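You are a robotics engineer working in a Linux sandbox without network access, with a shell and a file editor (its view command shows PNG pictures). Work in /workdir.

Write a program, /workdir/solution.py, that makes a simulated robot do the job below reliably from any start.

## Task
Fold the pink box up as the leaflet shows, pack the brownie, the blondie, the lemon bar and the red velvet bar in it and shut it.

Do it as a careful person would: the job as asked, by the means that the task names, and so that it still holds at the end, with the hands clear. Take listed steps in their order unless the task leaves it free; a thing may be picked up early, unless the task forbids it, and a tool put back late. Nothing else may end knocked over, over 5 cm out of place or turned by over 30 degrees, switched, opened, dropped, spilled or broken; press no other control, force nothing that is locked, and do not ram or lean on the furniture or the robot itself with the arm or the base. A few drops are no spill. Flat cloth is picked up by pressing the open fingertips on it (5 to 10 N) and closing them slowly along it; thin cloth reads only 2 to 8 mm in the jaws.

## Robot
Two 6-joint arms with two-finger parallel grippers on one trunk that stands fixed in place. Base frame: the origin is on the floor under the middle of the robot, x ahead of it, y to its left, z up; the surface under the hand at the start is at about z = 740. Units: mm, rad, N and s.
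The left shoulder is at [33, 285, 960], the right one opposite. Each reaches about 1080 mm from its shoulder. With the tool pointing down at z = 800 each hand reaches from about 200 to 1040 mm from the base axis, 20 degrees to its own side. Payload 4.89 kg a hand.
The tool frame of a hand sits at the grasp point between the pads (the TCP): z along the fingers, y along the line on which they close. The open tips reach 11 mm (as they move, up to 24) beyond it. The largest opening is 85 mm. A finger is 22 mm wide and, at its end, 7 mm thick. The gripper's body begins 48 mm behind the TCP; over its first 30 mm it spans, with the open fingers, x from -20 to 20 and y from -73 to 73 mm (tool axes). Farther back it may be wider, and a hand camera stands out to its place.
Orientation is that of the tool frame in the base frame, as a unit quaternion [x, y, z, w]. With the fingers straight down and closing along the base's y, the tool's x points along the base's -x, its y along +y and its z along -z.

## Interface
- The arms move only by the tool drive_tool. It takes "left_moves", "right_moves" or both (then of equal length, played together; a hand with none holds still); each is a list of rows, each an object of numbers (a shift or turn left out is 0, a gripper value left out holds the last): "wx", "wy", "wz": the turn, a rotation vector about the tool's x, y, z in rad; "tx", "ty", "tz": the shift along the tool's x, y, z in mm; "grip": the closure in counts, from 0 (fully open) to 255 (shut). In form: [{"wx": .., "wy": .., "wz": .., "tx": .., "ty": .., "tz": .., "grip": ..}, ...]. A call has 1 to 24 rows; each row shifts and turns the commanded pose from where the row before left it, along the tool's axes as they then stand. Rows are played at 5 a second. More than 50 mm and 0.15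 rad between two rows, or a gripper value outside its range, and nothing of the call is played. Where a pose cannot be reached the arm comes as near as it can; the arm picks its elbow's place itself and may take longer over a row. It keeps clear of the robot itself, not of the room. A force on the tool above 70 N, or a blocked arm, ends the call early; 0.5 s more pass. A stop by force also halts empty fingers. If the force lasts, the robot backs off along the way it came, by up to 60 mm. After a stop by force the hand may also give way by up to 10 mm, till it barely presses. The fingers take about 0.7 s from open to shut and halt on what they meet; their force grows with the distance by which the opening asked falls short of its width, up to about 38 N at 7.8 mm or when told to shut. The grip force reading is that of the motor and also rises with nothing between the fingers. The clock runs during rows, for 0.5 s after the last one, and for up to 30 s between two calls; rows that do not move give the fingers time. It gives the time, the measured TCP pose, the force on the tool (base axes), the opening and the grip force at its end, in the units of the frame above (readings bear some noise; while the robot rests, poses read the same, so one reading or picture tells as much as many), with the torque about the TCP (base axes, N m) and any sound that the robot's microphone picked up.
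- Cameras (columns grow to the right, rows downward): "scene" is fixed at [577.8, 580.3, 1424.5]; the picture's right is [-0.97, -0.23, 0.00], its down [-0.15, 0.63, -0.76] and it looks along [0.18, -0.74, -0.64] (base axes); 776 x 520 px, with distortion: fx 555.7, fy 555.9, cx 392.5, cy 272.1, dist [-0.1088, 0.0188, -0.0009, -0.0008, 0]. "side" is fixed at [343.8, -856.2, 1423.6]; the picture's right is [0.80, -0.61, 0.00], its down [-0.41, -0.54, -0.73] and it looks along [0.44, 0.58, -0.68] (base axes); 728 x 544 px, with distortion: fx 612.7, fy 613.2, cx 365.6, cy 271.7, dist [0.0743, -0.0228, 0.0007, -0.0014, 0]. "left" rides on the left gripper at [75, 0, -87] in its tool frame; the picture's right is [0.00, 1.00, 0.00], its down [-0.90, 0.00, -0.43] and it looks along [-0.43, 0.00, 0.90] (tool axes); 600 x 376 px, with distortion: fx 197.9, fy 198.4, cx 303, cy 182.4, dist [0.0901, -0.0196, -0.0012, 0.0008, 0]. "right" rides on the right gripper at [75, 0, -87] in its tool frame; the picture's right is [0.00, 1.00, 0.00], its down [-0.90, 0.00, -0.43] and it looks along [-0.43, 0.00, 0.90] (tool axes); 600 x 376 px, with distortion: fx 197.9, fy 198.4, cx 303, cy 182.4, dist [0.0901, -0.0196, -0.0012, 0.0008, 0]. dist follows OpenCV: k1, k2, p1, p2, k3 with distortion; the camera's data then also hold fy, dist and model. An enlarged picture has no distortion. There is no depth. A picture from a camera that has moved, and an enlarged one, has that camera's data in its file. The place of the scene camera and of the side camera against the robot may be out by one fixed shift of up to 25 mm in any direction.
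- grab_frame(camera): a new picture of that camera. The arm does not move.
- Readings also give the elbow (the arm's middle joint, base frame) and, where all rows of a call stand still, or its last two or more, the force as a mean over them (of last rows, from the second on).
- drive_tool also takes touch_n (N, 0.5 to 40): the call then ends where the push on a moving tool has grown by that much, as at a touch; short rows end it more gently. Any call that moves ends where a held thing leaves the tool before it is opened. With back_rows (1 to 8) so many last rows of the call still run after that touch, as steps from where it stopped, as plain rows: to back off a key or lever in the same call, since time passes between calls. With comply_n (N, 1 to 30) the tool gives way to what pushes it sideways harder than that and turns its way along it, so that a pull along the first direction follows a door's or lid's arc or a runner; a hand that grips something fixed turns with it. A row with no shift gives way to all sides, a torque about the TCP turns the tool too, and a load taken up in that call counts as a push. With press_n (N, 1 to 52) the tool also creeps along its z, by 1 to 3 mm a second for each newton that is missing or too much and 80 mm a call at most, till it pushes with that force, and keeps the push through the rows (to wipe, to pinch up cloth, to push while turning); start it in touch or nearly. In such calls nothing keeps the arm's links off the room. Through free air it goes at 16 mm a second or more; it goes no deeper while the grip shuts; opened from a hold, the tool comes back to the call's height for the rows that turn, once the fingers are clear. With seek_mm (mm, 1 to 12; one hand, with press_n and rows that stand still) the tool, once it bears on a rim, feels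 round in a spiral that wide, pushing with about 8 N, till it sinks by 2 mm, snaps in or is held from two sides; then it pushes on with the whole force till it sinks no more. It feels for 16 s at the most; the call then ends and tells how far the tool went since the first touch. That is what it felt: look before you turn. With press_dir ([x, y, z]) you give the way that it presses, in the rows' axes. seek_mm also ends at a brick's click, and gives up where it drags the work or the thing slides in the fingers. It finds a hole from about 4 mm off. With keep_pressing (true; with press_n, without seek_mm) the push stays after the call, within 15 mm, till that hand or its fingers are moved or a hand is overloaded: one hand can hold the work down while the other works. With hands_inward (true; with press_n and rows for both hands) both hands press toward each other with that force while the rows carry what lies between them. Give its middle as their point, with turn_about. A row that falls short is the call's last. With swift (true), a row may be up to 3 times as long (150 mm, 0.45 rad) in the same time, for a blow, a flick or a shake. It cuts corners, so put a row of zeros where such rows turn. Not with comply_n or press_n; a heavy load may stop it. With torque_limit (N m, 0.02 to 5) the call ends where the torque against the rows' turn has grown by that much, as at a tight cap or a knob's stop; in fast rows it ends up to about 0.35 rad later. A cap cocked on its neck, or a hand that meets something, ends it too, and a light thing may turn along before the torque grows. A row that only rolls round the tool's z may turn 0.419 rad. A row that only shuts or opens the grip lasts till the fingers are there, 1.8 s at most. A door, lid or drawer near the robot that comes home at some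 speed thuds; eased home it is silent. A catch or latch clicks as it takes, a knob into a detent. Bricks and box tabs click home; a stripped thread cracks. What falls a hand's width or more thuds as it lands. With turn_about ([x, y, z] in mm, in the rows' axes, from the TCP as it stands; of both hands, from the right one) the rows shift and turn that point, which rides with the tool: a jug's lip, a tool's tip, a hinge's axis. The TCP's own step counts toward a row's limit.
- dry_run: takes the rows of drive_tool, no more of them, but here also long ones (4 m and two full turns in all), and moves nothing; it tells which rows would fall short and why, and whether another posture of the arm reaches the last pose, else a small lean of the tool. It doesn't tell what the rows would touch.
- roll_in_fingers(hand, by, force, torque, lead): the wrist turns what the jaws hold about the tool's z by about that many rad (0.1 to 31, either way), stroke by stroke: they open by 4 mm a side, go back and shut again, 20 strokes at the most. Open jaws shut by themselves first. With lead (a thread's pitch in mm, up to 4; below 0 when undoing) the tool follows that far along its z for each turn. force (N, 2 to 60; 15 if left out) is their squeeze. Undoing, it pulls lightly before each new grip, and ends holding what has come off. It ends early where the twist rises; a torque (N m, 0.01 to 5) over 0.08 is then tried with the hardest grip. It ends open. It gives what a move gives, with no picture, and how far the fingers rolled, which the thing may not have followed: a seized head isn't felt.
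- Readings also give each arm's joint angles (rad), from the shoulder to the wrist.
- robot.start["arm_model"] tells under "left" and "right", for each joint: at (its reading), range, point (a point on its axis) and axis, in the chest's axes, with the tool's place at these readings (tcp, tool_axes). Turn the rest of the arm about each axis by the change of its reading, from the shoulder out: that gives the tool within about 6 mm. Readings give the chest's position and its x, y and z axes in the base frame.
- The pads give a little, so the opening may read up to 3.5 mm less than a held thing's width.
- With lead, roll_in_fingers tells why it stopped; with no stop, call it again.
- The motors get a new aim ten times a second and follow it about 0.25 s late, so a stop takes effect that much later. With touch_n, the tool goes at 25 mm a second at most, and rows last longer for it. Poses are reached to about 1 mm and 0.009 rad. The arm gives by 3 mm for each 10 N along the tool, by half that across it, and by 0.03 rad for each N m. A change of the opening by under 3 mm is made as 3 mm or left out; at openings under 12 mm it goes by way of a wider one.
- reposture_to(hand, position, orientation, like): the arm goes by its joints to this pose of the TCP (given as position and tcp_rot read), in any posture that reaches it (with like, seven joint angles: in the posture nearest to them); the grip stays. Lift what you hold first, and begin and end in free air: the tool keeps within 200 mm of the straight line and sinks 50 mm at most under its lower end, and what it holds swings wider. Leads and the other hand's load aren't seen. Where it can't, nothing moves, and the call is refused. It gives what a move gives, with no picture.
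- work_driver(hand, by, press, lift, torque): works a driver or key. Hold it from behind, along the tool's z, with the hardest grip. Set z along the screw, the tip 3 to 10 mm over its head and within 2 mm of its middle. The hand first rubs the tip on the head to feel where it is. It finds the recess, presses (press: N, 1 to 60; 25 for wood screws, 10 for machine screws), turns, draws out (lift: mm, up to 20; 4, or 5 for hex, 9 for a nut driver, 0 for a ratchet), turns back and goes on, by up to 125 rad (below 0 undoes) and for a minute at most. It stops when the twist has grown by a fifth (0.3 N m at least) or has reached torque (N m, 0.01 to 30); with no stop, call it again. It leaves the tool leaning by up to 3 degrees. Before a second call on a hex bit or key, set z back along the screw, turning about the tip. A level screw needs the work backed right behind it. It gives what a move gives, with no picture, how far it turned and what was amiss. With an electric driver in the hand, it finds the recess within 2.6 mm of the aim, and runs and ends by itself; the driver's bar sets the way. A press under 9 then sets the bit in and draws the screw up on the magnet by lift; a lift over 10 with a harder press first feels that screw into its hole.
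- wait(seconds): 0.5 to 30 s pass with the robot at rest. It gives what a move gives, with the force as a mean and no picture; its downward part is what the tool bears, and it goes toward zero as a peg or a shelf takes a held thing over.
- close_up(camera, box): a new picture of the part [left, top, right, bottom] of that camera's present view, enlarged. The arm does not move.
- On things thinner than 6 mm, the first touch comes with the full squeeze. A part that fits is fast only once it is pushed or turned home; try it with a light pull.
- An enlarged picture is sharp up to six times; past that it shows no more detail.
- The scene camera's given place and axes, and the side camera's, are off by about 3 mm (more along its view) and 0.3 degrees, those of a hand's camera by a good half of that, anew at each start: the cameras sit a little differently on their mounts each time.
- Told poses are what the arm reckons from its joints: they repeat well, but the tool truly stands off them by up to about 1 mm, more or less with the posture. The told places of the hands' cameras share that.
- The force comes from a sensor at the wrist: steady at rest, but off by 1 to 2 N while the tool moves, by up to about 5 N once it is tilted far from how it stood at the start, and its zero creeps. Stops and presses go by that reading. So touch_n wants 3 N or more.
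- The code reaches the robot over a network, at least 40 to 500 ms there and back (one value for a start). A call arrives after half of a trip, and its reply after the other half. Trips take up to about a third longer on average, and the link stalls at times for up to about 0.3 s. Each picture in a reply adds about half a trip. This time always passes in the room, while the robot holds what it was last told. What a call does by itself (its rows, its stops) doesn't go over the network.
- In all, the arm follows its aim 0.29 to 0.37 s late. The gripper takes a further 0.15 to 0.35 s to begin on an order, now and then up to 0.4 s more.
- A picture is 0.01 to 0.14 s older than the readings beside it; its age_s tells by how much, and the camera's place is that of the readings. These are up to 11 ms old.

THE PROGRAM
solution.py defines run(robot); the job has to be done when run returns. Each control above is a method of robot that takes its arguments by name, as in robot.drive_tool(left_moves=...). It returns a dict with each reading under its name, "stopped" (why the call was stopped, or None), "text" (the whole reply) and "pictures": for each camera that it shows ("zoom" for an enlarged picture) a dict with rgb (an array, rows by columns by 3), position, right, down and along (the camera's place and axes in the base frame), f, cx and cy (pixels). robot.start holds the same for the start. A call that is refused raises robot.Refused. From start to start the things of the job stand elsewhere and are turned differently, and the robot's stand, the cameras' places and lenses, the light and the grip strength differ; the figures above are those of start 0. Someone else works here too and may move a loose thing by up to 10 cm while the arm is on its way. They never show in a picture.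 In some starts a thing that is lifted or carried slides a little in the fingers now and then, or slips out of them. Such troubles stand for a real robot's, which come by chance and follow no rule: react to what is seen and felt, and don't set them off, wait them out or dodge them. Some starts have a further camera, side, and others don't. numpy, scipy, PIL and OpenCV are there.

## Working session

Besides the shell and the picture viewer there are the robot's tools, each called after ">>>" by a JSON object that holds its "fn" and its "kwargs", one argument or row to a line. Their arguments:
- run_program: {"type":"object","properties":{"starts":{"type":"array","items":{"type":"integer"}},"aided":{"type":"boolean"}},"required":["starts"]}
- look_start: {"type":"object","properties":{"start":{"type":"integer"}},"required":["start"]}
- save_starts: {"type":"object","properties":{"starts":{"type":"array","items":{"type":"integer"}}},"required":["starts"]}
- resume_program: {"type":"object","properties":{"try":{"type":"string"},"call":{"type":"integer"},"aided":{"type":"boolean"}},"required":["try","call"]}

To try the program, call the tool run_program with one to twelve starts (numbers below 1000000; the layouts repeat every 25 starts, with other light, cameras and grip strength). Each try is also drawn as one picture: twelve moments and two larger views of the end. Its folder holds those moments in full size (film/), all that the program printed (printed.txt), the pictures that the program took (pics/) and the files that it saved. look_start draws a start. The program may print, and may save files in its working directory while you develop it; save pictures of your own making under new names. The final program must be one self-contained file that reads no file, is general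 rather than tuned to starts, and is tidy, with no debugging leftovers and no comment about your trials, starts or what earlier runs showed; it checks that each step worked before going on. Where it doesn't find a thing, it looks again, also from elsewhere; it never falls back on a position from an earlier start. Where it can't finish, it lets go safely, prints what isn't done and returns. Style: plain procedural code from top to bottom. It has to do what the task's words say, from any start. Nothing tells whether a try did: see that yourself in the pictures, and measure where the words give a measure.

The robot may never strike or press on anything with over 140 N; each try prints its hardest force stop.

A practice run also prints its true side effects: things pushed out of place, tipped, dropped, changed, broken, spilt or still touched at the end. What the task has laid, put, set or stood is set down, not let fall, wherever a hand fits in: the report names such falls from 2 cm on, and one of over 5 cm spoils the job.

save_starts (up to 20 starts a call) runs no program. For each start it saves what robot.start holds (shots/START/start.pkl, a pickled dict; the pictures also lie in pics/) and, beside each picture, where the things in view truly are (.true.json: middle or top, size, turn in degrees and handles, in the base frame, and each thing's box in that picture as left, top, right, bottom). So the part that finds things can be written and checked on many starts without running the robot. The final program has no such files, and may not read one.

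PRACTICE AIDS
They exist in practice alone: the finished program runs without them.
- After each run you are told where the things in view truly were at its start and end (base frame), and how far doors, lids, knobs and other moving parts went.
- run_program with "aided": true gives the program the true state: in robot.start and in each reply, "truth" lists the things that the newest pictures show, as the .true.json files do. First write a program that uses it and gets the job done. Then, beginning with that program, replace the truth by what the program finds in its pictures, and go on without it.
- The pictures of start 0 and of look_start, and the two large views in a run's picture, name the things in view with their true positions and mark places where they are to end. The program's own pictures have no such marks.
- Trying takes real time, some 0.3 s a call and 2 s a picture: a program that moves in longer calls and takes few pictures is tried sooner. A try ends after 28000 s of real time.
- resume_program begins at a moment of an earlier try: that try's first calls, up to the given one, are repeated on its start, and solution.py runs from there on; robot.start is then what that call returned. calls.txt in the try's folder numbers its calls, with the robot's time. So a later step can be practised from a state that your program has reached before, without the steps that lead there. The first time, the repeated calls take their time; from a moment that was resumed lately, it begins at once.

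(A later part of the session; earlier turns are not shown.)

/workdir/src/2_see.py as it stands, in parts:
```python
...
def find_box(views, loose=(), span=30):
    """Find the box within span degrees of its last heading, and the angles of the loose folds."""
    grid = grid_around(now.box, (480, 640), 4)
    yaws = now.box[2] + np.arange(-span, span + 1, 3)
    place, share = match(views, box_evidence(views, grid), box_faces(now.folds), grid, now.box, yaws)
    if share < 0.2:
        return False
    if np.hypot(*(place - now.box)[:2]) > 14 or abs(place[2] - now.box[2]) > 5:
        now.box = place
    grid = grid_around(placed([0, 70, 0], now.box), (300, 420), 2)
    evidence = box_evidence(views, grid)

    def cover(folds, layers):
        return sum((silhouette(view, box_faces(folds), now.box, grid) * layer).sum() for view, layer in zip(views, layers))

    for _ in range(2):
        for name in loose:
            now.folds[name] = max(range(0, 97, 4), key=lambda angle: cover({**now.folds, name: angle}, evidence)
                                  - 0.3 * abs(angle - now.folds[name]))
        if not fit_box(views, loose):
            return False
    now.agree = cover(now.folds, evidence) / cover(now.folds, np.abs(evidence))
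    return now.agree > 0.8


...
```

```bash
cd /workdir && cat fake.py b.py dev/wrap.py dev/x3.py; ls dev runs
```

```text
"""kinematic dry run of src/*: reach, joint limits, clearance between the arms, with ideal vision"""
import sys, pickle, json, glob, numpy as np, os
sys.path.insert(0, '/workdir/dev'); import kin
from scipy.spatial.transform import Rotation as Rot
class Fake:
    class Refused(Exception): pass
    def __init__(s, n):
        s.start = d = pickle.load(open(f'/workdir/shots/{n}/start.pkl', 'rb')); s.truth = {}
        for f in glob.glob(f'/workdir/shots/{n}/pics/*.true.json'):
            for t in json.load(open(f))['things']: s.truth[t['name']] = t
        s.q = {h: np.array(d[h + '_joint angles'])[kin.J] for h in ('left', 'right')}
        s.T = {}; s.w = {'left': 85.2, 'right': 85.2}; s.t = 0; s.n = 0; s.seen = {}
        for h in s.q:
            T = np.eye(4); T[:3, :3] = Rot.from_quat(d[h + '_tcp_rot']).as_matrix(); T[:3, 3] = d[h + '_position']; s.T[h] = T
    def reply(s):
        r = dict(time=s.t, stopped=None, text='click', pictures={})
        for h in s.q:
            r.update({h + '_position': s.T[h][:3, 3].tolist(), h + '_tcp_rot': Rot.from_matrix(s.T[h][:3, :3]).as_quat().tolist(), h + '_ft_force': [0, 0, 50], h + '_ft_torque': [0, 0, 0], h + '_width': s.w[h], h + '_grip_force': 1})
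        return r
    def wait(s, seconds): return s.reply()
    def drive_tool(s, left_moves=None, right_moves=None, **kw):
        s.n += 1; M = {h: m for h, m in (('left', left_moves), ('right', right_moves)) if m}
        N = len(next(iter(M.values()))); assert 1 <= N <= 24; s.t += N * .2 + .8
        fr = sys._getframe(2); who = f'{fr.f_code.co_name}:{fr.f_lineno}'
        for _ in range(2): fr = fr.f_back; who += f'<{fr.f_code.co_name}:{fr.f_lineno}'
        msg = {}; best = (999,)
        for i in range(N):
            for h, m in M.items():
                r = m[i]; w = np.array([r.get(k, 0) for k in ('wx', 'wy', 'wz')]); t = np.array([r.get(k, 0) for k in ('tx', 'ty', 'tz')])
                if np.linalg.norm(t) > 50 or np.linalg.norm(w) > .15: msg[h + ' ROW TOO LONG'] = (i, np.linalg.norm(t).round(), np.linalg.norm(w).round(3))
                D = np.eye(4); D[:3, :3] = Rot.from_rotvec(w).as_matrix(); D[:3, 3] = t; s.T[h] = s.T[h] @ D
                if 'grip' in r: s.w[h] = float(np.interp(r['grip'], [0, 60, 100, 120, 160, 200, 240, 255], [85.2, 65.1, 52.5, 45.1, 31.1, 18.5, 4.8, 0]))
                s.q[h], e = kin.ik(h, s.T[h], s.q[h])
                L = kin.lim(h); mar = np.minimum(s.q[h] - L[:, 0], L[:, 1] - s.q[h])
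                if e > 1: msg[h + ' SHORT'] = (i, round(e), s.T[h][:3, 3].round().tolist())
                for j in range(6):
                    if mar[j] < (0.2 if j == 2 else 0.08): msg[f'{h} j{j+1}'] = (i, round(float(mar[j]), 2))
            C = {h: kin.caps(h, s.q[h], s.w[h]) for h in s.q}
            best = min(best, (*kin.clear(C['left'], C['right']), i))
        if best[0] < 22: msg['clear'] = (round(best[0]), *best[1:])
        if msg: print(f'   {s.n} {who}', msg)
        return s.reply()
def dry(n):
    f = Fake(n); G = {}; exec(compile(''.join(open(p).read() for p in sorted(glob.glob('/workdir/src/*.py'))), 'solution', 'exec'), G); now = G['now']
    cakes = {c: np.array([*f.truth[c]['centre'][:2], f.truth[c]['yaw']]) for c in G['CAKES']}
    edge = {0: 639, 1: 639, 8: 639, 5: 689}.get(n % 25, 589); first = []
    def find_box(views, loose=(), span=30):
        if not first: b = f.truth['pink box']; now.box = np.array([*b['centre'][:2], b['yaw'] % 360]); first.append(1)
        for k in loose: now.folds[k] = {'back wall': max(36, now.folds[k]), 'flap': 60, 'inner wall': 70}.get(k, 90)
        return True
    def opening(h):
        return {'slide_blank': 53, 'grip_wall': 9}.get(sys._getframe(1).f_code.co_name, 3)
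    def measure_cake(name, view, near, z=0):
        if sys._getframe(1).f_code.co_name == 'carry_cake': cakes[name] = np.array(near, float)
        return cakes[name].copy()
    def sample(layer, grid):
        ok = grid[..., 0] > edge
        for c in [*cakes.values(), *[t['centre'] for k, t in f.truth.items() if 'peg' in k or 'tile' in k]]: ok &= np.hypot(grid[..., 0] - c[0], grid[..., 1] - c[1]) > 32
        return ok * 1.
    pa = G['put_aside']
    def put_aside(name, polygons):
        a = cakes[name]; g = G['cake_grasp'](name); pa(name, polygons); print('   aside', name, a.round(), '->', cakes[name].round(), 'heading', g[3].round(), 'lean', np.hypot(*g[4:]).round())
    G.update(take_view=lambda h: {'bare': 0}, project=lambda v, g: g, sample=sample, find_edge=lambda v: edge, find_box=find_box, fit_box=lambda *a, **k: True, opening=opening, measure_cake=measure_cake, spot_cake=lambda name, v: np.array([*cakes[name][:2], 0]), put_aside=put_aside)
    G['run'](f); print('   time', round(f.t), 'calls', f.n, [p.round().tolist() for p in G['work_places']()])
if __name__ == '__main__':
    for a in sys.argv[1:]: print('== start', a); dry(int(a))
"""b.py [-f] [-c] [-l LAST] [-r RUN START CALL] [extra.py]: -f final, -c cheat"""
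import sys, pickle, glob
a = sys.argv[1:]
s = ''.join(open(f).read() for f in sorted(glob.glob('/workdir/src/*.py')))
if '-f' not in a:
    s += open('/workdir/dev/wrap.py').read()
    if '-c' in a: s = s.replace('CHEAT = False', 'CHEAT = True')
    if '-p' in a: s = s.replace('PROBE = ()', 'PROBE = ' + repr(a[a.index('-p') + 1].split(',')))
    if '-l' in a: s = s.replace('LAST = 99', 'LAST = ' + a[a.index('-l') + 1])
    if '-r' in a:
        r, k = a[a.index('-r') + 1:][:2]; R = {}
        for rr in r.split(','):
          for d in glob.glob(f'/workdir/runs/{int(rr):03d}_start' + (a[a.index('-s') + 1] if '-s' in a else '*')):
            times = {int(l.split()[0]): float(l.split()[1]) for l in open(d + '/calls.txt') if l.split() and l.split()[0].isdigit()}
            for c, h in pickle.load(open(d + '/state.pkl', 'rb')).items():
                if pickle.loads(bytes.fromhex(h))[0] == int(k): R[times[c]] = h; print(d.split('/')[-1], 'call', c, 't', times[c])
        s = s.replace('RESUME = None', 'RESUME = ' + repr(R))
    for f in a:
        if f.endswith('.py'): s += open(f).read()
open('/workdir/solution.py', 'w').write(s); compile(s, 'solution.py', 'exec')


# ================= dev wrapper =================
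import pickle, time, sys
np.set_printoptions(precision=1, suppress=True, linewidth=200)
RESUME = None
PROBE = ()
CHEAT = False
D = SimpleNamespace(n=0, truth={}, log={}, looks=[], fresh={})
TN = {'far side': 'left side', 'near side': 'right side', 'far back ear': 'left back ear', 'far front ear': 'left front ear', 'near back ear': 'right back ear', 'near front ear': 'right front ear', 'far wing': 'left lid wing', 'near wing': 'right lid wing', 'flap': 'lid flap'}
SH = {'left side': 'far', 'right side': 'near', 'left back ear': 'eFB', 'left front ear': 'eFF', 'right back ear': 'eNB', 'right front ear': 'eNF', 'front wall': 'h1', 'wall top': 'h2', 'inner wall': 'h3', 'back wall': 'back', 'lid': 'lid', 'left lid wing': 'wF', 'right lid wing': 'wN', 'lid flap': 'flap'}
class Spy:
    def __init__(s, robot): s.r = robot; s.start = robot.start; s.Refused = robot.Refused
    def __getattr__(s, name):
        def f(**kw):
            r = getattr(s.r, name)(**kw); D.n += 1
            for t in r.get('truth') or []: D.truth[t['name']] = {k: t[k] for k in ('centre', 'yaw', 'tilt', 'now') if k in t}; D.fresh[t['name']] = D.n
            ex = [l for l in r['text'].split('\n') if not l.startswith(('left_', 'right_', 'chest', 'time')) and 'joints allow' not in l and 'stops so far' not in l]
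            if name == 'drive_tool':
                fr = sys._getframe(2); who = f'{fr.f_code.co_name}:{fr.f_lineno}'
                if who.startswith(('set_jaws', 'let_go', 'move', 'lift')): fr = fr.f_back; who += f'<{fr.f_code.co_name}:{fr.f_lineno}'
                s2 = ''
                for h in HANDS:
                    if h + '_moves' in kw and hasattr(now, 'box'):
                        old = now.reading; now.reading = r; s2 += f" {h[0]}{felt(h)} F{(spin(now.box[2]).T @ r[h + '_ft_force']).round().astype(int)} w{r[h + '_width']}/{r[h + '_grip_force']}"; now.reading = old
                open('trace.txt', 'a').write(f"{D.n} t{r['time']:.0f} {who}{s2} {' '.join(ex)}\n")
                if PROBE and any(k in who for k in PROBE):
                    self_ = Spy.__getattr__(s, 'grab_frame'); self_(camera=[h for h in HANDS if h + '_moves' in kw][0]); open('trace.txt', 'a').write('      ' + angles() + ' tilt' + str(D.truth['pink box'].get('tilt')) + '\n')
                for l in ex:
                    if 'left the tool' not in l and 'as was asked' not in l: print(f'  [{D.n}] {who}', l[:130])
            return r
        return f
def true_place():
    b = D.truth['pink box']; return np.array([*b['centre'][:2], b['yaw'] % 360])
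def true_fold(name):
    g = lambda n: D.truth.get('pink box ' + n, {}).get('now', 0)
    return g('wall top') + g('inner wall') if name == 'inner wall' else g(TN.get(name, name))
def angles():
    return ' '.join(f"{s}={D.truth['pink box ' + n]['now']:.0f}" for n, s in SH.items() if 'pink box ' + n in D.truth and abs(D.truth['pink box ' + n]['now'] - getattr(D, 'last' + s, 0)) > 2.5 and not setattr(D, 'last' + s, D.truth['pink box ' + n]['now']))
def slim(v): return (v['hand'], int(v['rgb'].sum()))
_find_box = find_box
def find_box(views, loose=(), span=30):
    rec = dict(kind='box', n=D.n, views=[slim(v) for v in views], loose=loose, span=span, box=now.box.copy(), folds=dict(now.folds), mount=dict(now.mount))
    ok = _find_box(views, loose, span)
    if D.truth:
        rec['truth'] = dict(D.truth); e = now.box - true_place()
        msg = f"<{D.n}> {'' if ok else 'FAIL '}e{e} " + ' '.join(f'{n}:{now.folds[n]:.0f}' for n in loose) + ' | ' + angles()
        open('trace.txt', 'a').write(msg + '\n')
        if not ok or (np.abs(e).max() > 2.5 and len(views) > 1) or any(abs(now.folds[n] - true_fold(n)) > 9 for n in loose): print(msg)
        if CHEAT and (not ok or np.abs(e).max() > 2.5): now.box = true_place()
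        if CHEAT:
            for n in loose: now.folds[n] = true_fold(n)
            ok = True
    else:
        msg = f"<{D.n}> {'' if ok else 'FAIL '}{now.box} " + ' '.join(f'{n}:{now.folds[n]:.0f}' for n in loose); open('trace.txt', 'a').write(msg + '\n')
        if not ok: print(msg)
    D.looks.append(rec)
    return ok
_fit_box = fit_box
def fit_box(views, loose=(), calibrate=None):
    if calibrate: D.looks.append(dict(kind='cal', n=D.n, views=[slim(v) for v in views], box=now.box.copy(), folds=dict(now.folds), mount=dict(now.mount), truth=dict(D.truth), hand=calibrate))
    ok = _fit_box(views, loose, calibrate)
    if calibrate: open('trace.txt', 'a').write(f"cal {calibrate} {ok} {now.mount[calibrate].round(2).tolist()} {now.box - true_place() if D.truth else ''}\n")
    return ok
_measure_cake = measure_cake
def measure_cake(name, view, near, z=0):
    p = _measure_cake(name, view, near, z)
    D.looks.append(dict(kind='cake', n=D.n, name=name, views=[slim(view)], near=near, z=z, mount=dict(now.mount), truth=dict(D.truth)))
    if name in D.truth:
        t = D.truth[name]; tp = np.array([*t['centre'][:2], t['yaw']])
        e = None if p is None else np.array([*(p - tp)[:2], nearest_angle(p[2] - tp[2], 0, 90)])
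        msg = f"<{D.n}> {name} z{z:.0f} true {t['centre']} {t['tilt'] or ''} e{e}"
        open('trace.txt', 'a').write(msg + '\n')
        if e is None or np.abs(e).max() > 3: print(msg)
        if CHEAT and (e is None or np.abs(e).max() > 3) and np.hypot(*(tp - near)[:2]) < 40 and abs(t['centre'][2] - 753 - z) < 15: p = tp
    elif p is None: print(f'<{D.n}> {name} z{z:.0f} none')
    return p
_spot_cake = spot_cake
def spot_cake(name, views):
    p = _spot_cake(name, views)
    D.looks.append(dict(kind='spot', box=now.box.copy(), folds=dict(now.folds), n=D.n, name=name, views=[slim(v) for v in views], edge=now.edge, mount=dict(now.mount), truth=dict(D.truth)))
    if name in D.truth:
        tp = np.array([*D.truth[name]['centre'][:2], 0]); bad = p is None or np.hypot(*(p - tp)[:2]) > 15
        if bad: print(f'<{D.n}> spot {name} {p} true {tp}')
        if bad and CHEAT: p = tp
    return p
_put_aside = put_aside
def put_aside(name, polygons):
    a = now.cakes.get(name); _put_aside(name, polygons); print(f'<{D.n}> aside {name} {a} -> {now.cakes.get(name)}')
def checkpoint(k):
    D.log[D.n] = pickle.dumps((k, {a: b for a, b in vars(now).items() if a not in ('robot', 'reading')}, D.n, D.truth, {h: now.robot.start['arm_model'][h] for h in HANDS})).hex()
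_withdraw = withdraw
def withdraw():
    m = f'<{D.n}> WITHDRAW {sys.exc_info()[1]}'; print(m[:200]); open('trace.txt', 'a').write(m + '\n'); _withdraw()
_run, _prepare, _carry_out = run, prepare, carry_out
def run(robot):
    global prepare, carry_out
    spy = Spy(robot); first = 0
    if RESUME:
        first, state, D.n, D.truth, am = pickle.loads(bytes.fromhex(RESUME[min(RESUME, key=lambda t: abs(t - robot.start['time']))])); spy.start = dict(robot.start, arm_model=am)
        def prepare(r): _prepare(r); vars(now).update(state)
    order = iter(range(first, 99)); names = [st[0] for st in STEPS]
    def carry_out(*how):
        k = next(order); checkpoint(k); open('trace.txt', 'a').write(f'== {k} {names[k]}\n'); print(f"={k}@{D.n}", end=' '); _carry_out(*how)
    STEPS[:] = STEPS[first:LAST]
    try: _run(spy)
    finally:
        pickle.dump(D.log, open('state.pkl', 'wb')); print('end', D.n, now.reading['time'], angles())
        pickle.dump(D.looks, open('looks.pkl', 'wb'))
LAST = 99

def probe(tag, cams=('left',)):
    for c in cams: now.clicks += now.robot.grab_frame(camera=c)['text'].count('click')
    g = lambda n: D.truth.get('pink box ' + n, {}).get('now', -99)
    print(f"{tag} F{(spin(now.box[2]).T @ now.reading['left_ft_force']).round().astype(int)[1:]} w{opening('left'):.0f} h {g('front wall'):.0f} {g('wall top'):.0f} {g('inner wall'):.0f} e {g('left front ear'):.0f} {g('right front ear'):.0f} s {g('left side'):.0f} {g('right side'):.0f}")
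def square_sides():
    for s in (1, -1):
        def finger(u, z=42):
            return in_reach('left', at(s * u, -45, z, point=(-s * HALF_FINGER, 0, 0)))
        move({'left': over_to('left', finger(105), 110) + [finger(105)]}, jaws={'left': 0}, free=True)
        move({'left': [finger(80.5)]}, step=8, rest=1); probe('push')
        move({'left': [finger(100), finger(100, 80)]}, step=20); probe('off')
def x3():
    def finger(v, z, width=44):
        return at(0, v - width / 2, z, point=tips(width))
    def lower(v, z, lean, width=44):
        return at(0, v, z, 0, (0, lean), tips(width) + [0, width / 2, 0])
    def astride(v, z, lean=0):
        return at(0, v, z, 0, (0, lean))
    hold_down('right', 0, 55, 45, 90, (0, -10))
    square_sides()
    crease_wall_top(); probe('creased')
    move({'left': [lower(-195, 90, 50), lower(-195, 41, 50)]}, jaws={'left': 44}, free=True)
    for p in ((-125, 41, 50), (-105, 41, 50), (-89, 41, 50), (-89, 41, 35), (-89, 41, 25), (-89, 41, 15), (-89, 40, 5), (-89, 34, 0), (-88, 25, 0)):
        move({'left': lower(*p)}, step=12, swing=4); probe(p)
    for width, z in ((34, 20), (24, 17)):
        move({'left': finger(width - 88, z, width)}, jaws={'left': width}, rest=3); probe(width)
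    move({'left': astride(-76, 10)}, step=5); probe('low')
    now.clicks = 0
    move({'left': astride(-80, 7)}, jaws={'left': 0}, rest=5); probe('shut')
    for rise, rock in ((12, 4), (14, 6)):
        move({'left': astride(-81, rise)}, step=1.5); probe('rise')
        move({'left': astride(-82, 6)}, step=1.5); probe('down')
        for lean in (8, -rock, 0):
            move({'left': astride(-82, 8, lean)}, swing=3); probe(lean)
        if now.clicks:
            break
    set_jaws('left', 30)
    move({'left': astride(-83, 80)}, free=True); probe('end')
    let_go('right')
STEPS[7] = ('x', x3, (), None, {})
dev:
col.py
e1.py
e2.py
e3.py
e4.py
e5.py
f1.py
f2.py
g1.py
k1.py
k2.py
k3.py
kin.py
lib.py
ops.py
ops_v1.py
t10.py
t11.py
t12.py
t13.py
t14.py
t2.py
t3.py
t4.py
t5.py
t6.py
t7.py
t8.py
t9.py
tv.py
u1.py
u2.py
u3.py
u4.py
u5.py
u6.py
u7.py
u8.py
vz.py
wrap.py
x1.py
x2.py
x3.py

runs:
002_start0
004_start4
005_start6
006_start6
007_start6
008_start6
009_start6
010_start6
011_start6
012_start6
014_start31
014_start56
014_start6
015_start31
015_start56
015_start6
017_start31
017_start56
017_start6
017_start81
018_start31
018_start56
018_start6
019_start181
019_start56
020_start181
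020_start56
021_start181
022_start181
023_start181
024_start181
025_start181
026_start181
027_start181
028_start181
029_start181
030_start181
031_start181
032_start14
032_start2
032_start5
032_start8
033_start11
033_start2
033_start5
033_start8
034_start10
034_start3
034_start4
035_start11
035_start2
035_start5
035_start8
036_start11
036_start2
036_start5
037_start5
038_start5
039_start5
040_start5
041_start5
042_start5
043_start0
043_start1
043_start13
043_start14
043_start3
043_start7
044_start3
045_start3
```

```bash
cd /workdir && cp -r src src_046 && sed -i "s/== 'carry_cake': cakes\[name\]/== 'stands_at': cakes[name]/" fake.py && sed -i "s/^    now.agree = cover(now.folds, evidence) \/ cover(now.folds, np.abs(evidence))$/    return cover(now.folds, evidence) > 0.8 * cover(now.folds, np.abs(evidence))/; /^    return now.agree > 0.8$/d" src/2_see.py && grep -n "agree" src/*.py dev/u3.py; ls shots; time python3 fake.py 0 3 5 13; nproc
```

```text
dev/u3.py:11:        V=setup(r); now.agree=0; r['loose']=sorted(r['loose'],key=lambda n:n!='lid'); ok=find_box(V,r['loose'],r['span']); e=now.box-tplace(r)
dev/u3.py:12:        bad=(not ok) or now.agree<0.9 or np.abs(e).max()>2.5 or any(abs(now.folds[n]-tf(r,n))>12 for n in r['loose'])
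dev/u3.py:13:        out.append((bad,f"{a} <{r['n']}> {len(V)} a{now.agree:.2f} {'' if ok else 'FAIL'} e{e} "+' '.join(f"{n}:{now.folds[n]:.0f}/{tf(r,n):.0f}" for n in r['loose'])))
0
1
10
106
11
12
13
131
14
156
181
2
3
31
4
5
56
6
7
8
81
9
== start 0
   aside lemon bar [757.  56.  82.] -> [687. 116. 174.] heading 90.0 lean 0.0
   198 lift:814<crease:843<carry_out:1089 {'clear': (11, 'cam', 'cam', 8)}
   202 crease:849<carry_out:1089<run:1126 {'clear': (22, 'cam', 'cam', 3)}
   203 crease:851<carry_out:1089<run:1126 {'clear': (22, 'cam', 'cam', 2)}
The box is folded, packed and shut.
   time 631 calls 290 [[694, -200, 180], [729, -92, 180]]
== start 3
   aside blondie [832.  33.  -9.] -> [753.  92. 172.] heading 90.0 lean 0.0
   aside lemon bar [664.  27. -37.] -> [641. 120. 149.] heading 90.0 lean 0.0
   210 lift:814<crease:843<carry_out:1089 {'clear': (11, 'cam', 'cam', 8)}
   214 crease:849<carry_out:1089<run:1126 {'clear': (22, 'cam', 'cam', 3)}
   215 crease:851<carry_out:1089<run:1126 {'clear': (22, 'cam', 'cam', 2)}
The box is folded, packed and shut.
   time 652 calls 301 [[644, -200, 180], [679, -92, 180]]
== start 5
   aside brownie [885.  22. 174.] -> [885. 156. 182.] heading 180.0 lean 6.0
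   60 lift:814<crease:843<fold_side:871 {'clear': (22, 'cam', 'cam', 8)}
   197 lift:814<crease:843<carry_out:1089 {'clear': (11, 'cam', 'cam', 8)}
   201 crease:849<carry_out:1089<run:1126 {'clear': (22, 'cam', 'cam', 3)}
   202 crease:851<carry_out:1089<run:1126 {'clear': (22, 'cam', 'cam', 2)}
   aside blondie [1021.   19.   85.] -> [897. 136. 179.] heading 175.0 lean 39.0
   aside lemon bar [961. 244.  96.] -> [905. 164. 180.] heading 186.0 lean 6.0
The box is folded, packed and shut.
   time 688 calls 317 [[744.0, -143.0, 180.0], [779.0, -26.0, 180.0]]
== start 13
   186 lift:814<crease:843<carry_out:1089 {'clear': (11, 'cam', 'cam', 8)}
   190 crease:849<carry_out:1089<run:1126 {'clear': (22, 'cam', 'cam', 3)}
   191 crease:851<carry_out:1089<run:1126 {'clear': (22, 'cam', 'cam', 2)}
   aside lemon bar [973.  86. 156.] -> [881. 112. 156.] heading 156.0 lean 18.0
The box is folded, packed and shut.
   time 632 calls 292 [[644, -200, 180], [679, -92, 180]]
2
real	0m13.826s
user	0m13.432s
sys	0m0.145s
```

```bash
cd /workdir && python3 b.py -p shut -r 43 16 -s 13; grep -n "== 16" -A45 runs/043_start13/trace.txt | cut -c1-220; ls runs/043_start13
```

```text
043_start13 call 347 t 719.8
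337:== 16 shut the lid
338-348 t722 shut:998 l[  -0.1 -120.1   30.6] F[2 1 1] w0.0/16.7 
339-349 t723 shut:999 l[   0.3 -100.3   30.2] F[1 0 0] w0.0/16.3 
340-350 t724 shut:1000 r[ -0.  359.5 240.4] F[0 0 0] w0.0/16.7 
341-351 t729 push_lid_up:975 r[ -0.1 367.3  42.5] F[ 3 -1  0] w0.0/16.6 
342-352 t733 push_lid_up:976 r[ -0.3  97.6 167.4] F[4 0 0] w0.0/10.0 
343-353 t735 push_lid_up:977 r[-0.7 98.  95. ] F[2 0 0] w0.0/10.2 
344-354 t737 shut:1002 r[-0.2 48.4 85.8] F[2 2 1] w0.0/10.2 
345-355 t739 shut:1003 l[  -0.  -139.5  104.5] F[ 1  2 -1] w0.0/16.2 r[-0.4 38.1 68.1] F[2 0 2] w0.0/9.9 
346-356 t742 shut:1008 l[ -1.2 -82.9  69.5] F[ 1 -9  5] w0.0/10.6 
347-357 t744 shut:1009 l[ -0.9 -84.   68.8] F[ 1 -3  6] w0.0/10.3 r[-0.9 39.3 69.4] F[ 8  8 20] w0.0/9.9 
348-358 t745 shut:1010 l[   0.4 -139.9   94.8] F[ 1  2 -1] w0.0/16.6 
349-359 t747 shut:1011 r[ -0.9 -11.2  62.5] F[2 1 2] w0.0/10.0 
350-360 t749 shut:1012 r[ -1.  -11.6  61.5] F[ 6  3 12] w0.0/10.2 
351-361 t752 shut:1013 r[ -0.3 -12.8 240.1] F[ 3 -1  0] w0.0/16.2 
352-362 t756 look:526 l[ -40.3 -120.8  149.3] F[1 0 1] w0.0/15.9 r[-40.3 149.9 210.3] F[ 1 -1  0] w0.0/16.3 
353-<364> e[-0.   1.1 -0.3] back wall:35 lid:65 | eFB=90 eNB=90 back=90 lid=49 flap=56
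354-365 t762 shut:998 l[   0.3 -121.3   32. ] F[1 1 1] w0.0/15.8 
355-366 t763 shut:999 l[ -0.2 -99.9  31.4] F[1 0 0] w0.0/15.9 
356-367 t764 shut:1000 r[-41.4 191.1 239.9] F[ 1 -1  1] w0.0/16.0 
357-368 t768 push_lid_up:975 r[  0.8 367.9  43.3] F[ 3 -1  0] w0.0/15.9 
358-369 t772 push_lid_up:976 r[ -0.9  97.9 166.8] F[ 3  0 -1] w0.0/10.3 
359-370 t774 push_lid_up:977 r[-0.2 98.2 94.7] F[ 3 -1 -1] w0.0/9.6 
360-371 t776 shut:1002 r[-3.1 55.7 92.8] F[ 4 20 13] w0.0/10.6 
361-372 t779 shut:1003 l[  -0.9 -139.6  103.3] F[1 1 0] w0.0/16.0 r[-0.4 38.2 68.7] F[ 2 -1  0] w0.0/12.9 
362-373 t782 shut:1008 l[ -0.9 -78.3  67.6] F[ 2 -1  0] w0.0/9.7 
363-374 t784 shut:1009 l[ -0.9 -82.5  65.2] F[1 0 0] w0.0/10.4 r[-1.1 37.  66.6] F[ 6  2 13] w0.0/10.6 
364-375 t785 shut:1010 l[  -0.6 -139.1   94.2] F[ 2  1 -1] w0.0/16.7 
365-376 t787 shut:1011 r[ -1.1 -11.1  62. ] F[2 1 2] w0.0/10.1 
366-377 t790 shut:1012 r[ -1.1 -11.6  61.3] F[ 3  2 10] w0.0/9.4 
367-378 t792 shut:1013 r[ -0.6 -12.2 240.5] F[2 0 0] w0.0/16.0 
368-379 t797 look:526 l[ -40.2 -119.4  150.9] F[ 1 -1  1] w0.0/16.4 r[-40.5 149.2 208.6] F[ 0 -1  0] w0.0/15.8 
369-<381> FAIL e[ 3.2 15.8  0.9] back wall:49 lid:92 | lid=60 flap=66
370-382 t800 look:526 l[  10.8 -119.8  189.5] F[0 0 0] w0.0/16.5 r[  9.9 150.3 250.5] F[ 1 -1  0] w0.0/16.1 
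371-<384> e[ 4.2 -0.4 -0. ] back wall:-4 lid:111 | lid=50
372-385 t806 shut:998 l[  -0.2 -121.    30.7] F[1 1 1] w0.0/16.1 
373-386 t807 shut:999 l[   0.4 -100.5   31.3] F[1 1 0] w0.0/15.9 
374-387 t808 shut:1000 r[  8.1 134.2 240.7] F[ 1 -1  0] w0.0/16.3 
375-388 t813 push_lid_up:975 r[ -1.7 367.7  42.6] F[ 3 -1 -1] w0.0/15.6 
376-389 t816 push_lid_up:976 r[  0.4  97.4 167. ] F[ 3 -1  0] w0.0/16.0 
377-390 t818 push_lid_up:977 r[ 0.  97.4 94.4] F[ 3 -1  0] w0.0/10.4 
378-391 t820 shut:1002 r[-0.4 47.3 85.6] F[3 0 0] w0.0/10.4 
379-392 t823 shut:1003 l[   0.7 -140.   104.8] F[ 1  1 -2] w0.0/16.5 r[-0.4 38.7 68. ] F[ 1 -1  2] w0.0/10.4 
380-393 t826 shut:1008 l[  0.4 -80.4  67.3] F[ 1 -4  0] w0.0/10.1 
381-394 t827 shut:1009 l[  0.6 -82.2  65.4] F[2 1 0] w0.0/15.7 r[-0.4 35.7 62.9] F[ 3 -1  7] w0.0/10.3 
382-395 t829 shut:1010 l[   0.9 -139.4   95.3] F[ 2  2 -1] w0.0/16.3 
calls.txt
film
film.png
looks.pkl
pics
printed.txt
solution.py
state.pkl
trace.txt
```

>>> {"fn": "resume_program", "kwargs": {
  "try": "043_start13",
  "call": 347,
  "aided": true
}}

```text
start 13: the program ran to its end; ended at 762 s after 30 calls; force stops 0; side effects: none; picture: runs/046_start13/film.png
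truly, at the start (base frame, mm): pink box middle [753.0, -85.0, 741.0], turned -162.0 degrees; brownie middle [667.0, 153.0, 753.0], turned 111.0 degrees; pink box inside top [753.0, -86.0, 743.0], turned -162.0 degrees; blondie middle [785.0, 251.0, 753.0], turned 127.0 degrees; lemon bar middle [973.0, 86.0, 753.0], turned 156.0 degrees; red velvet bar middle [667.0, 261.0, 753.0], turned -128.0 degrees; teal stop peg middle [750.0, 445.0, 761.0], turned 180.0 degrees; pink box right back ear middle [685.0, -224.0, 741.0], turned to 0.0 degrees (shut 90.0, open 0.0); peg block middle [750.0, 445.0, 747.0], turned -90.0 degrees; letter t tile middle [715.0, 515.0, 752.0], turned -102.0 degrees; pink box right lid wing middle [728.0, -326.0, 741.0], turned to 0.0 degrees (shut 90.0, open 0.0); pink box right side middle [651.0, -117.0, 741.0], turned to -0.0 degrees (shut 90.0, open 0.0); letter a tile middle [785.0, 515.0, 752.0], turned -70.0 degrees; pink box back wall middle [787.0, -192.0, 741.0], turned to -0.0 degrees (shut 90.0, open 0.0); pink box lid middle [820.0, -293.0, 741.0], turned to 0.0 degrees (shut 90.0, open 0.0); letter y tile middle [855.0, 515.0, 752.0], turned -74.0 degrees
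truly, at the end (base frame, mm): pink box middle [678.0, -90.0, 741.0], turned 180.0 degrees; brownie middle [724.0, -74.0, 756.0], turned 180.0 degrees; pink box inside top [678.0, -92.0, 743.0], turned 180.0 degrees; lemon bar middle [637.0, -110.0, 756.0], turned 180.0 degrees; red velvet bar middle [662.0, -51.0, 756.0], turned 180.0 degrees; pink box wall top middle [678.0, -7.0, 793.0], turned to 83.2 degrees (shut 90.0, open 0.0); pink box left front ear middle [730.0, -7.0, 767.0], turned to 89.6 degrees (shut 90.0, open 0.0); pink box front wall middle [678.0, -4.0, 767.0], turned to 89.5 degrees (shut 90.0, open 0.0); pink box inner wall middle [678.0, -11.0, 768.0], turned to 96.0 degrees (shut 90.0, open 0.0); pink box lid flap middle [678.0, -15.0, 766.0], turned to 85.8 degrees (shut 90.0, open 0.0); pink box right front ear middle [625.0, -7.0, 767.0], turned to 89.6 degrees (shut 90.0, open 0.0); pink box lid middle [678.0, -97.0, 790.0], turned to 94.0 degrees (shut 90.0, open 0.0); pink box left lid wing middle [753.0, -95.0, 770.0], turned to 96.1 degrees (shut 90.0, open 0.0); pink box left side middle [759.0, -91.0, 767.0], turned to 89.6 degrees (shut 90.0, open 0.0); pink box left back ear middle [731.0, -173.0, 767.0], turned to 90.9 degrees (shut 90.0, open 0.0); pink box back wall middle [678.0, -178.0, 767.0], turned to 87.8 degrees (shut 90.0, open 0.0)
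truly, parts that move: pink box right back ear turns from 90 (shut) to 0 (open) degrees: 0 at the start, -77.5 to 165.4 on the way, 91.6 at the end; pink box right lid wing turns from 90 (shut) to 0 (open) degrees: 0 at the start, 0 to 172 on the way, 96.2 at the end; pink box right side turns from 90 (shut) to 0 (open) degrees: -0 at the start, -1.6 to 160.8 on the way, 89.6 at the end; pink box back wall turns from 90 (shut) to 0 (open) degrees: -0 at the start, -1 to 90.6 on the way, 87.8 at the end; pink box lid turns from 90 (shut) to 0 (open) degrees: 0 at the start, -1.3 to 94 on the way, 94 at the end; pink box inner wall turns from 90 (shut) to 0 (open) degrees: -0 at the start, -0.1 to 108.2 on the way, 96 at the end; pink box wall top turns from 90 (shut) to 0 (open) degrees: -0 at the start, -0 to 98.1 on the way, 83.2 at the end; pink box front wall turns from 90 (shut) to 0 (open) degrees: -0 at the start, -0 to 92.7 on the way, 89.5 at the end
=16@347 The box is folded, packed and shut.
end 377 760.9
```

```bash
cd /workdir; cat runs/046_start13/trace.txt | cut -c1-200
```

```text
== 16 shut the lid
348 t722 shut:1022 l[   0.3 -119.9   30.4] F[1 0 1] w0.0/16.3 
      far=89 near=90 eFB=94 eFF=90 eNB=93 eNF=90 h1=90 h2=83 h3=96 back=24 wF=96 wN=96 flap=59 tilt0
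350 t724 shut:1023 l[  -0.1 -100.2   31.3] F[0 0 0] w0.0/16.3 
       tilt0
352 t725 shut:1024 r[  0.1 359.9 239.9] F[ 1 -1  1] w0.0/16.3 
       tilt0
354 t730 push_lid_up:995 r[  0.  367.5  42.5] F[ 3 -1  0] w0.0/16.4 
355 t734 push_lid_up:996 r[ -0.9  97.  166.5] F[ 3  0 -1] w0.0/10.1 
356 t736 push_lid_up:997 r[-1.2 97.2 94.5] F[2 0 0] w0.0/9.7 
357 t738 shut:1026 r[-1.4 47.3 85. ] F[1 1 1] w0.0/10.2 
      back=91 lid=53 tilt0
359 t740 shut:1027 l[  -0.4 -139.8  114.6] F[ 1  1 -1] w0.0/16.6 r[-1.1 39.8 72.1] F[3 1 3] w0.0/9.9 
      lid=69 tilt0
361 t744 shut:1028 l[ -0.5 -74.6  78.8] F[ 1 -3  0] w0.0/10.5 
      back=86 lid=74 flap=115 tilt0
363 t746 shut:1029 l[ -0.1 -79.1  64.3] F[ 1 -1  0] w0.0/10.2 r[-1.7 38.5 69. ] F[2 2 4] w0.0/9.9 
      eFB=91 lid=79 flap=111 tilt0
365 t748 shut:1030 l[  0.1 -83.6  62.5] F[ 2 -3  0] w0.0/9.9 r[-1.9 37.1 66. ] F[ 6  4 14] w0.0/9.8 
      lid=82 flap=106 tilt0
367 t749 shut:1031 l[   0.5 -139.5   94.6] F[2 1 0] w0.0/16.3 
      lid=91 flap=88 tilt0
369 t751 shut:1032 r[ -0.9 -12.5  59.8] F[ 2 -1  0] w0.0/16.1 
       tilt0
371 t754 shut:1033 r[ -1.6 -13.2  56.3] F[ 3 -1  3] w0.0/10.6 
      lid=94 tilt0
373 t757 shut:1034 r[ -1.1 -13.3 238.8] F[ 2 -1  0] w0.0/16.2 
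      flap=86 tilt0
375 t761 look:526 l[ -40.1 -120.2  149.9] F[ 2 -1  0] w0.0/15.9 r[-39.8 150.  210.3] F[ 1 -1  1] w0.0/16.6 
<377> e[-0.6 -0.8 -0.1] lid:93 back wall:87 | 
```

View /workdir/runs/046_start13/film.png

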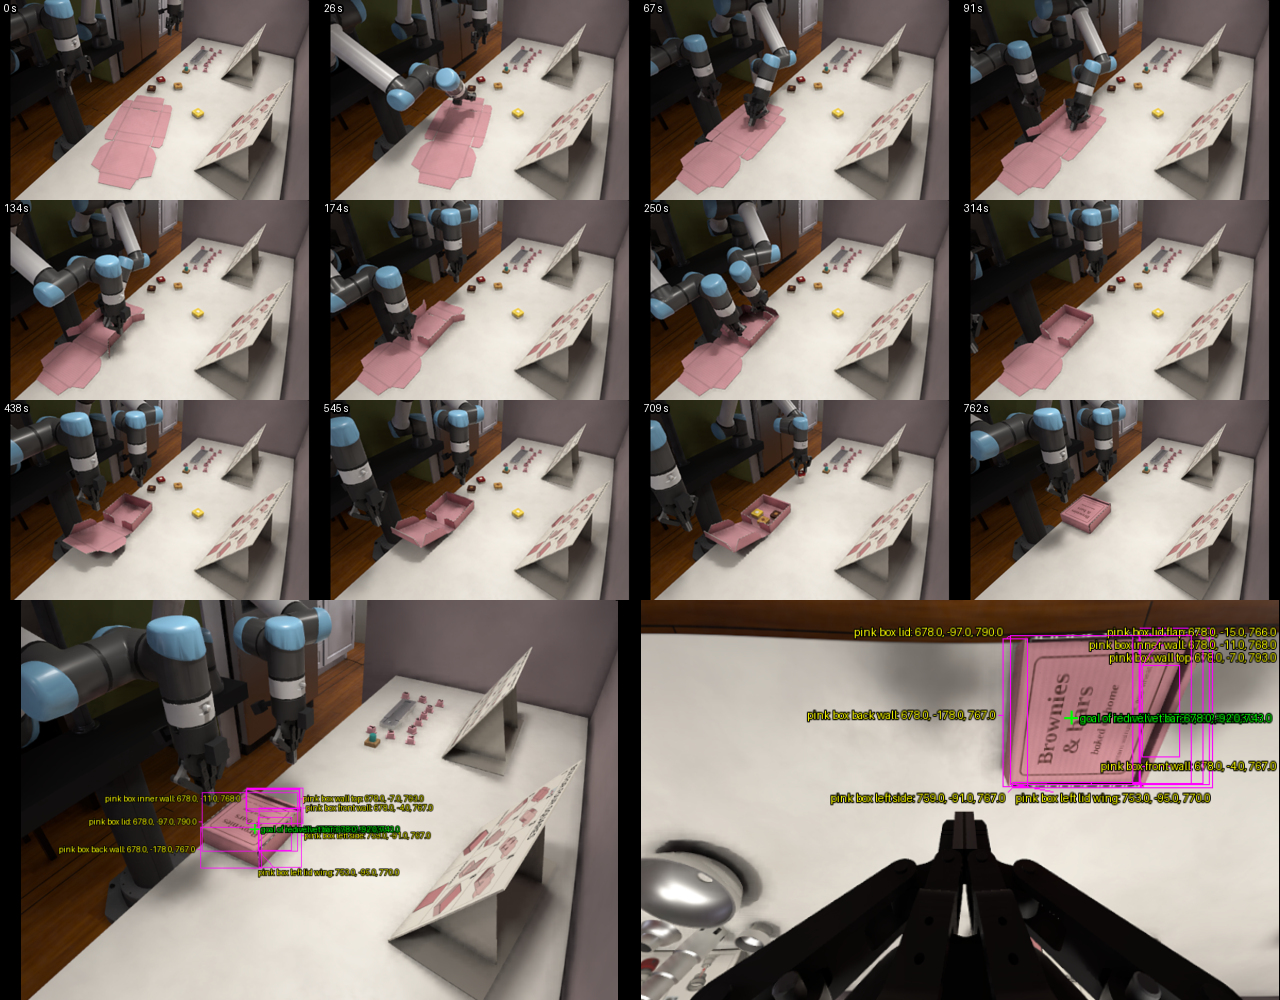

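```bash
cd /workdir && python3 b.py
```

```text
(no output)
```

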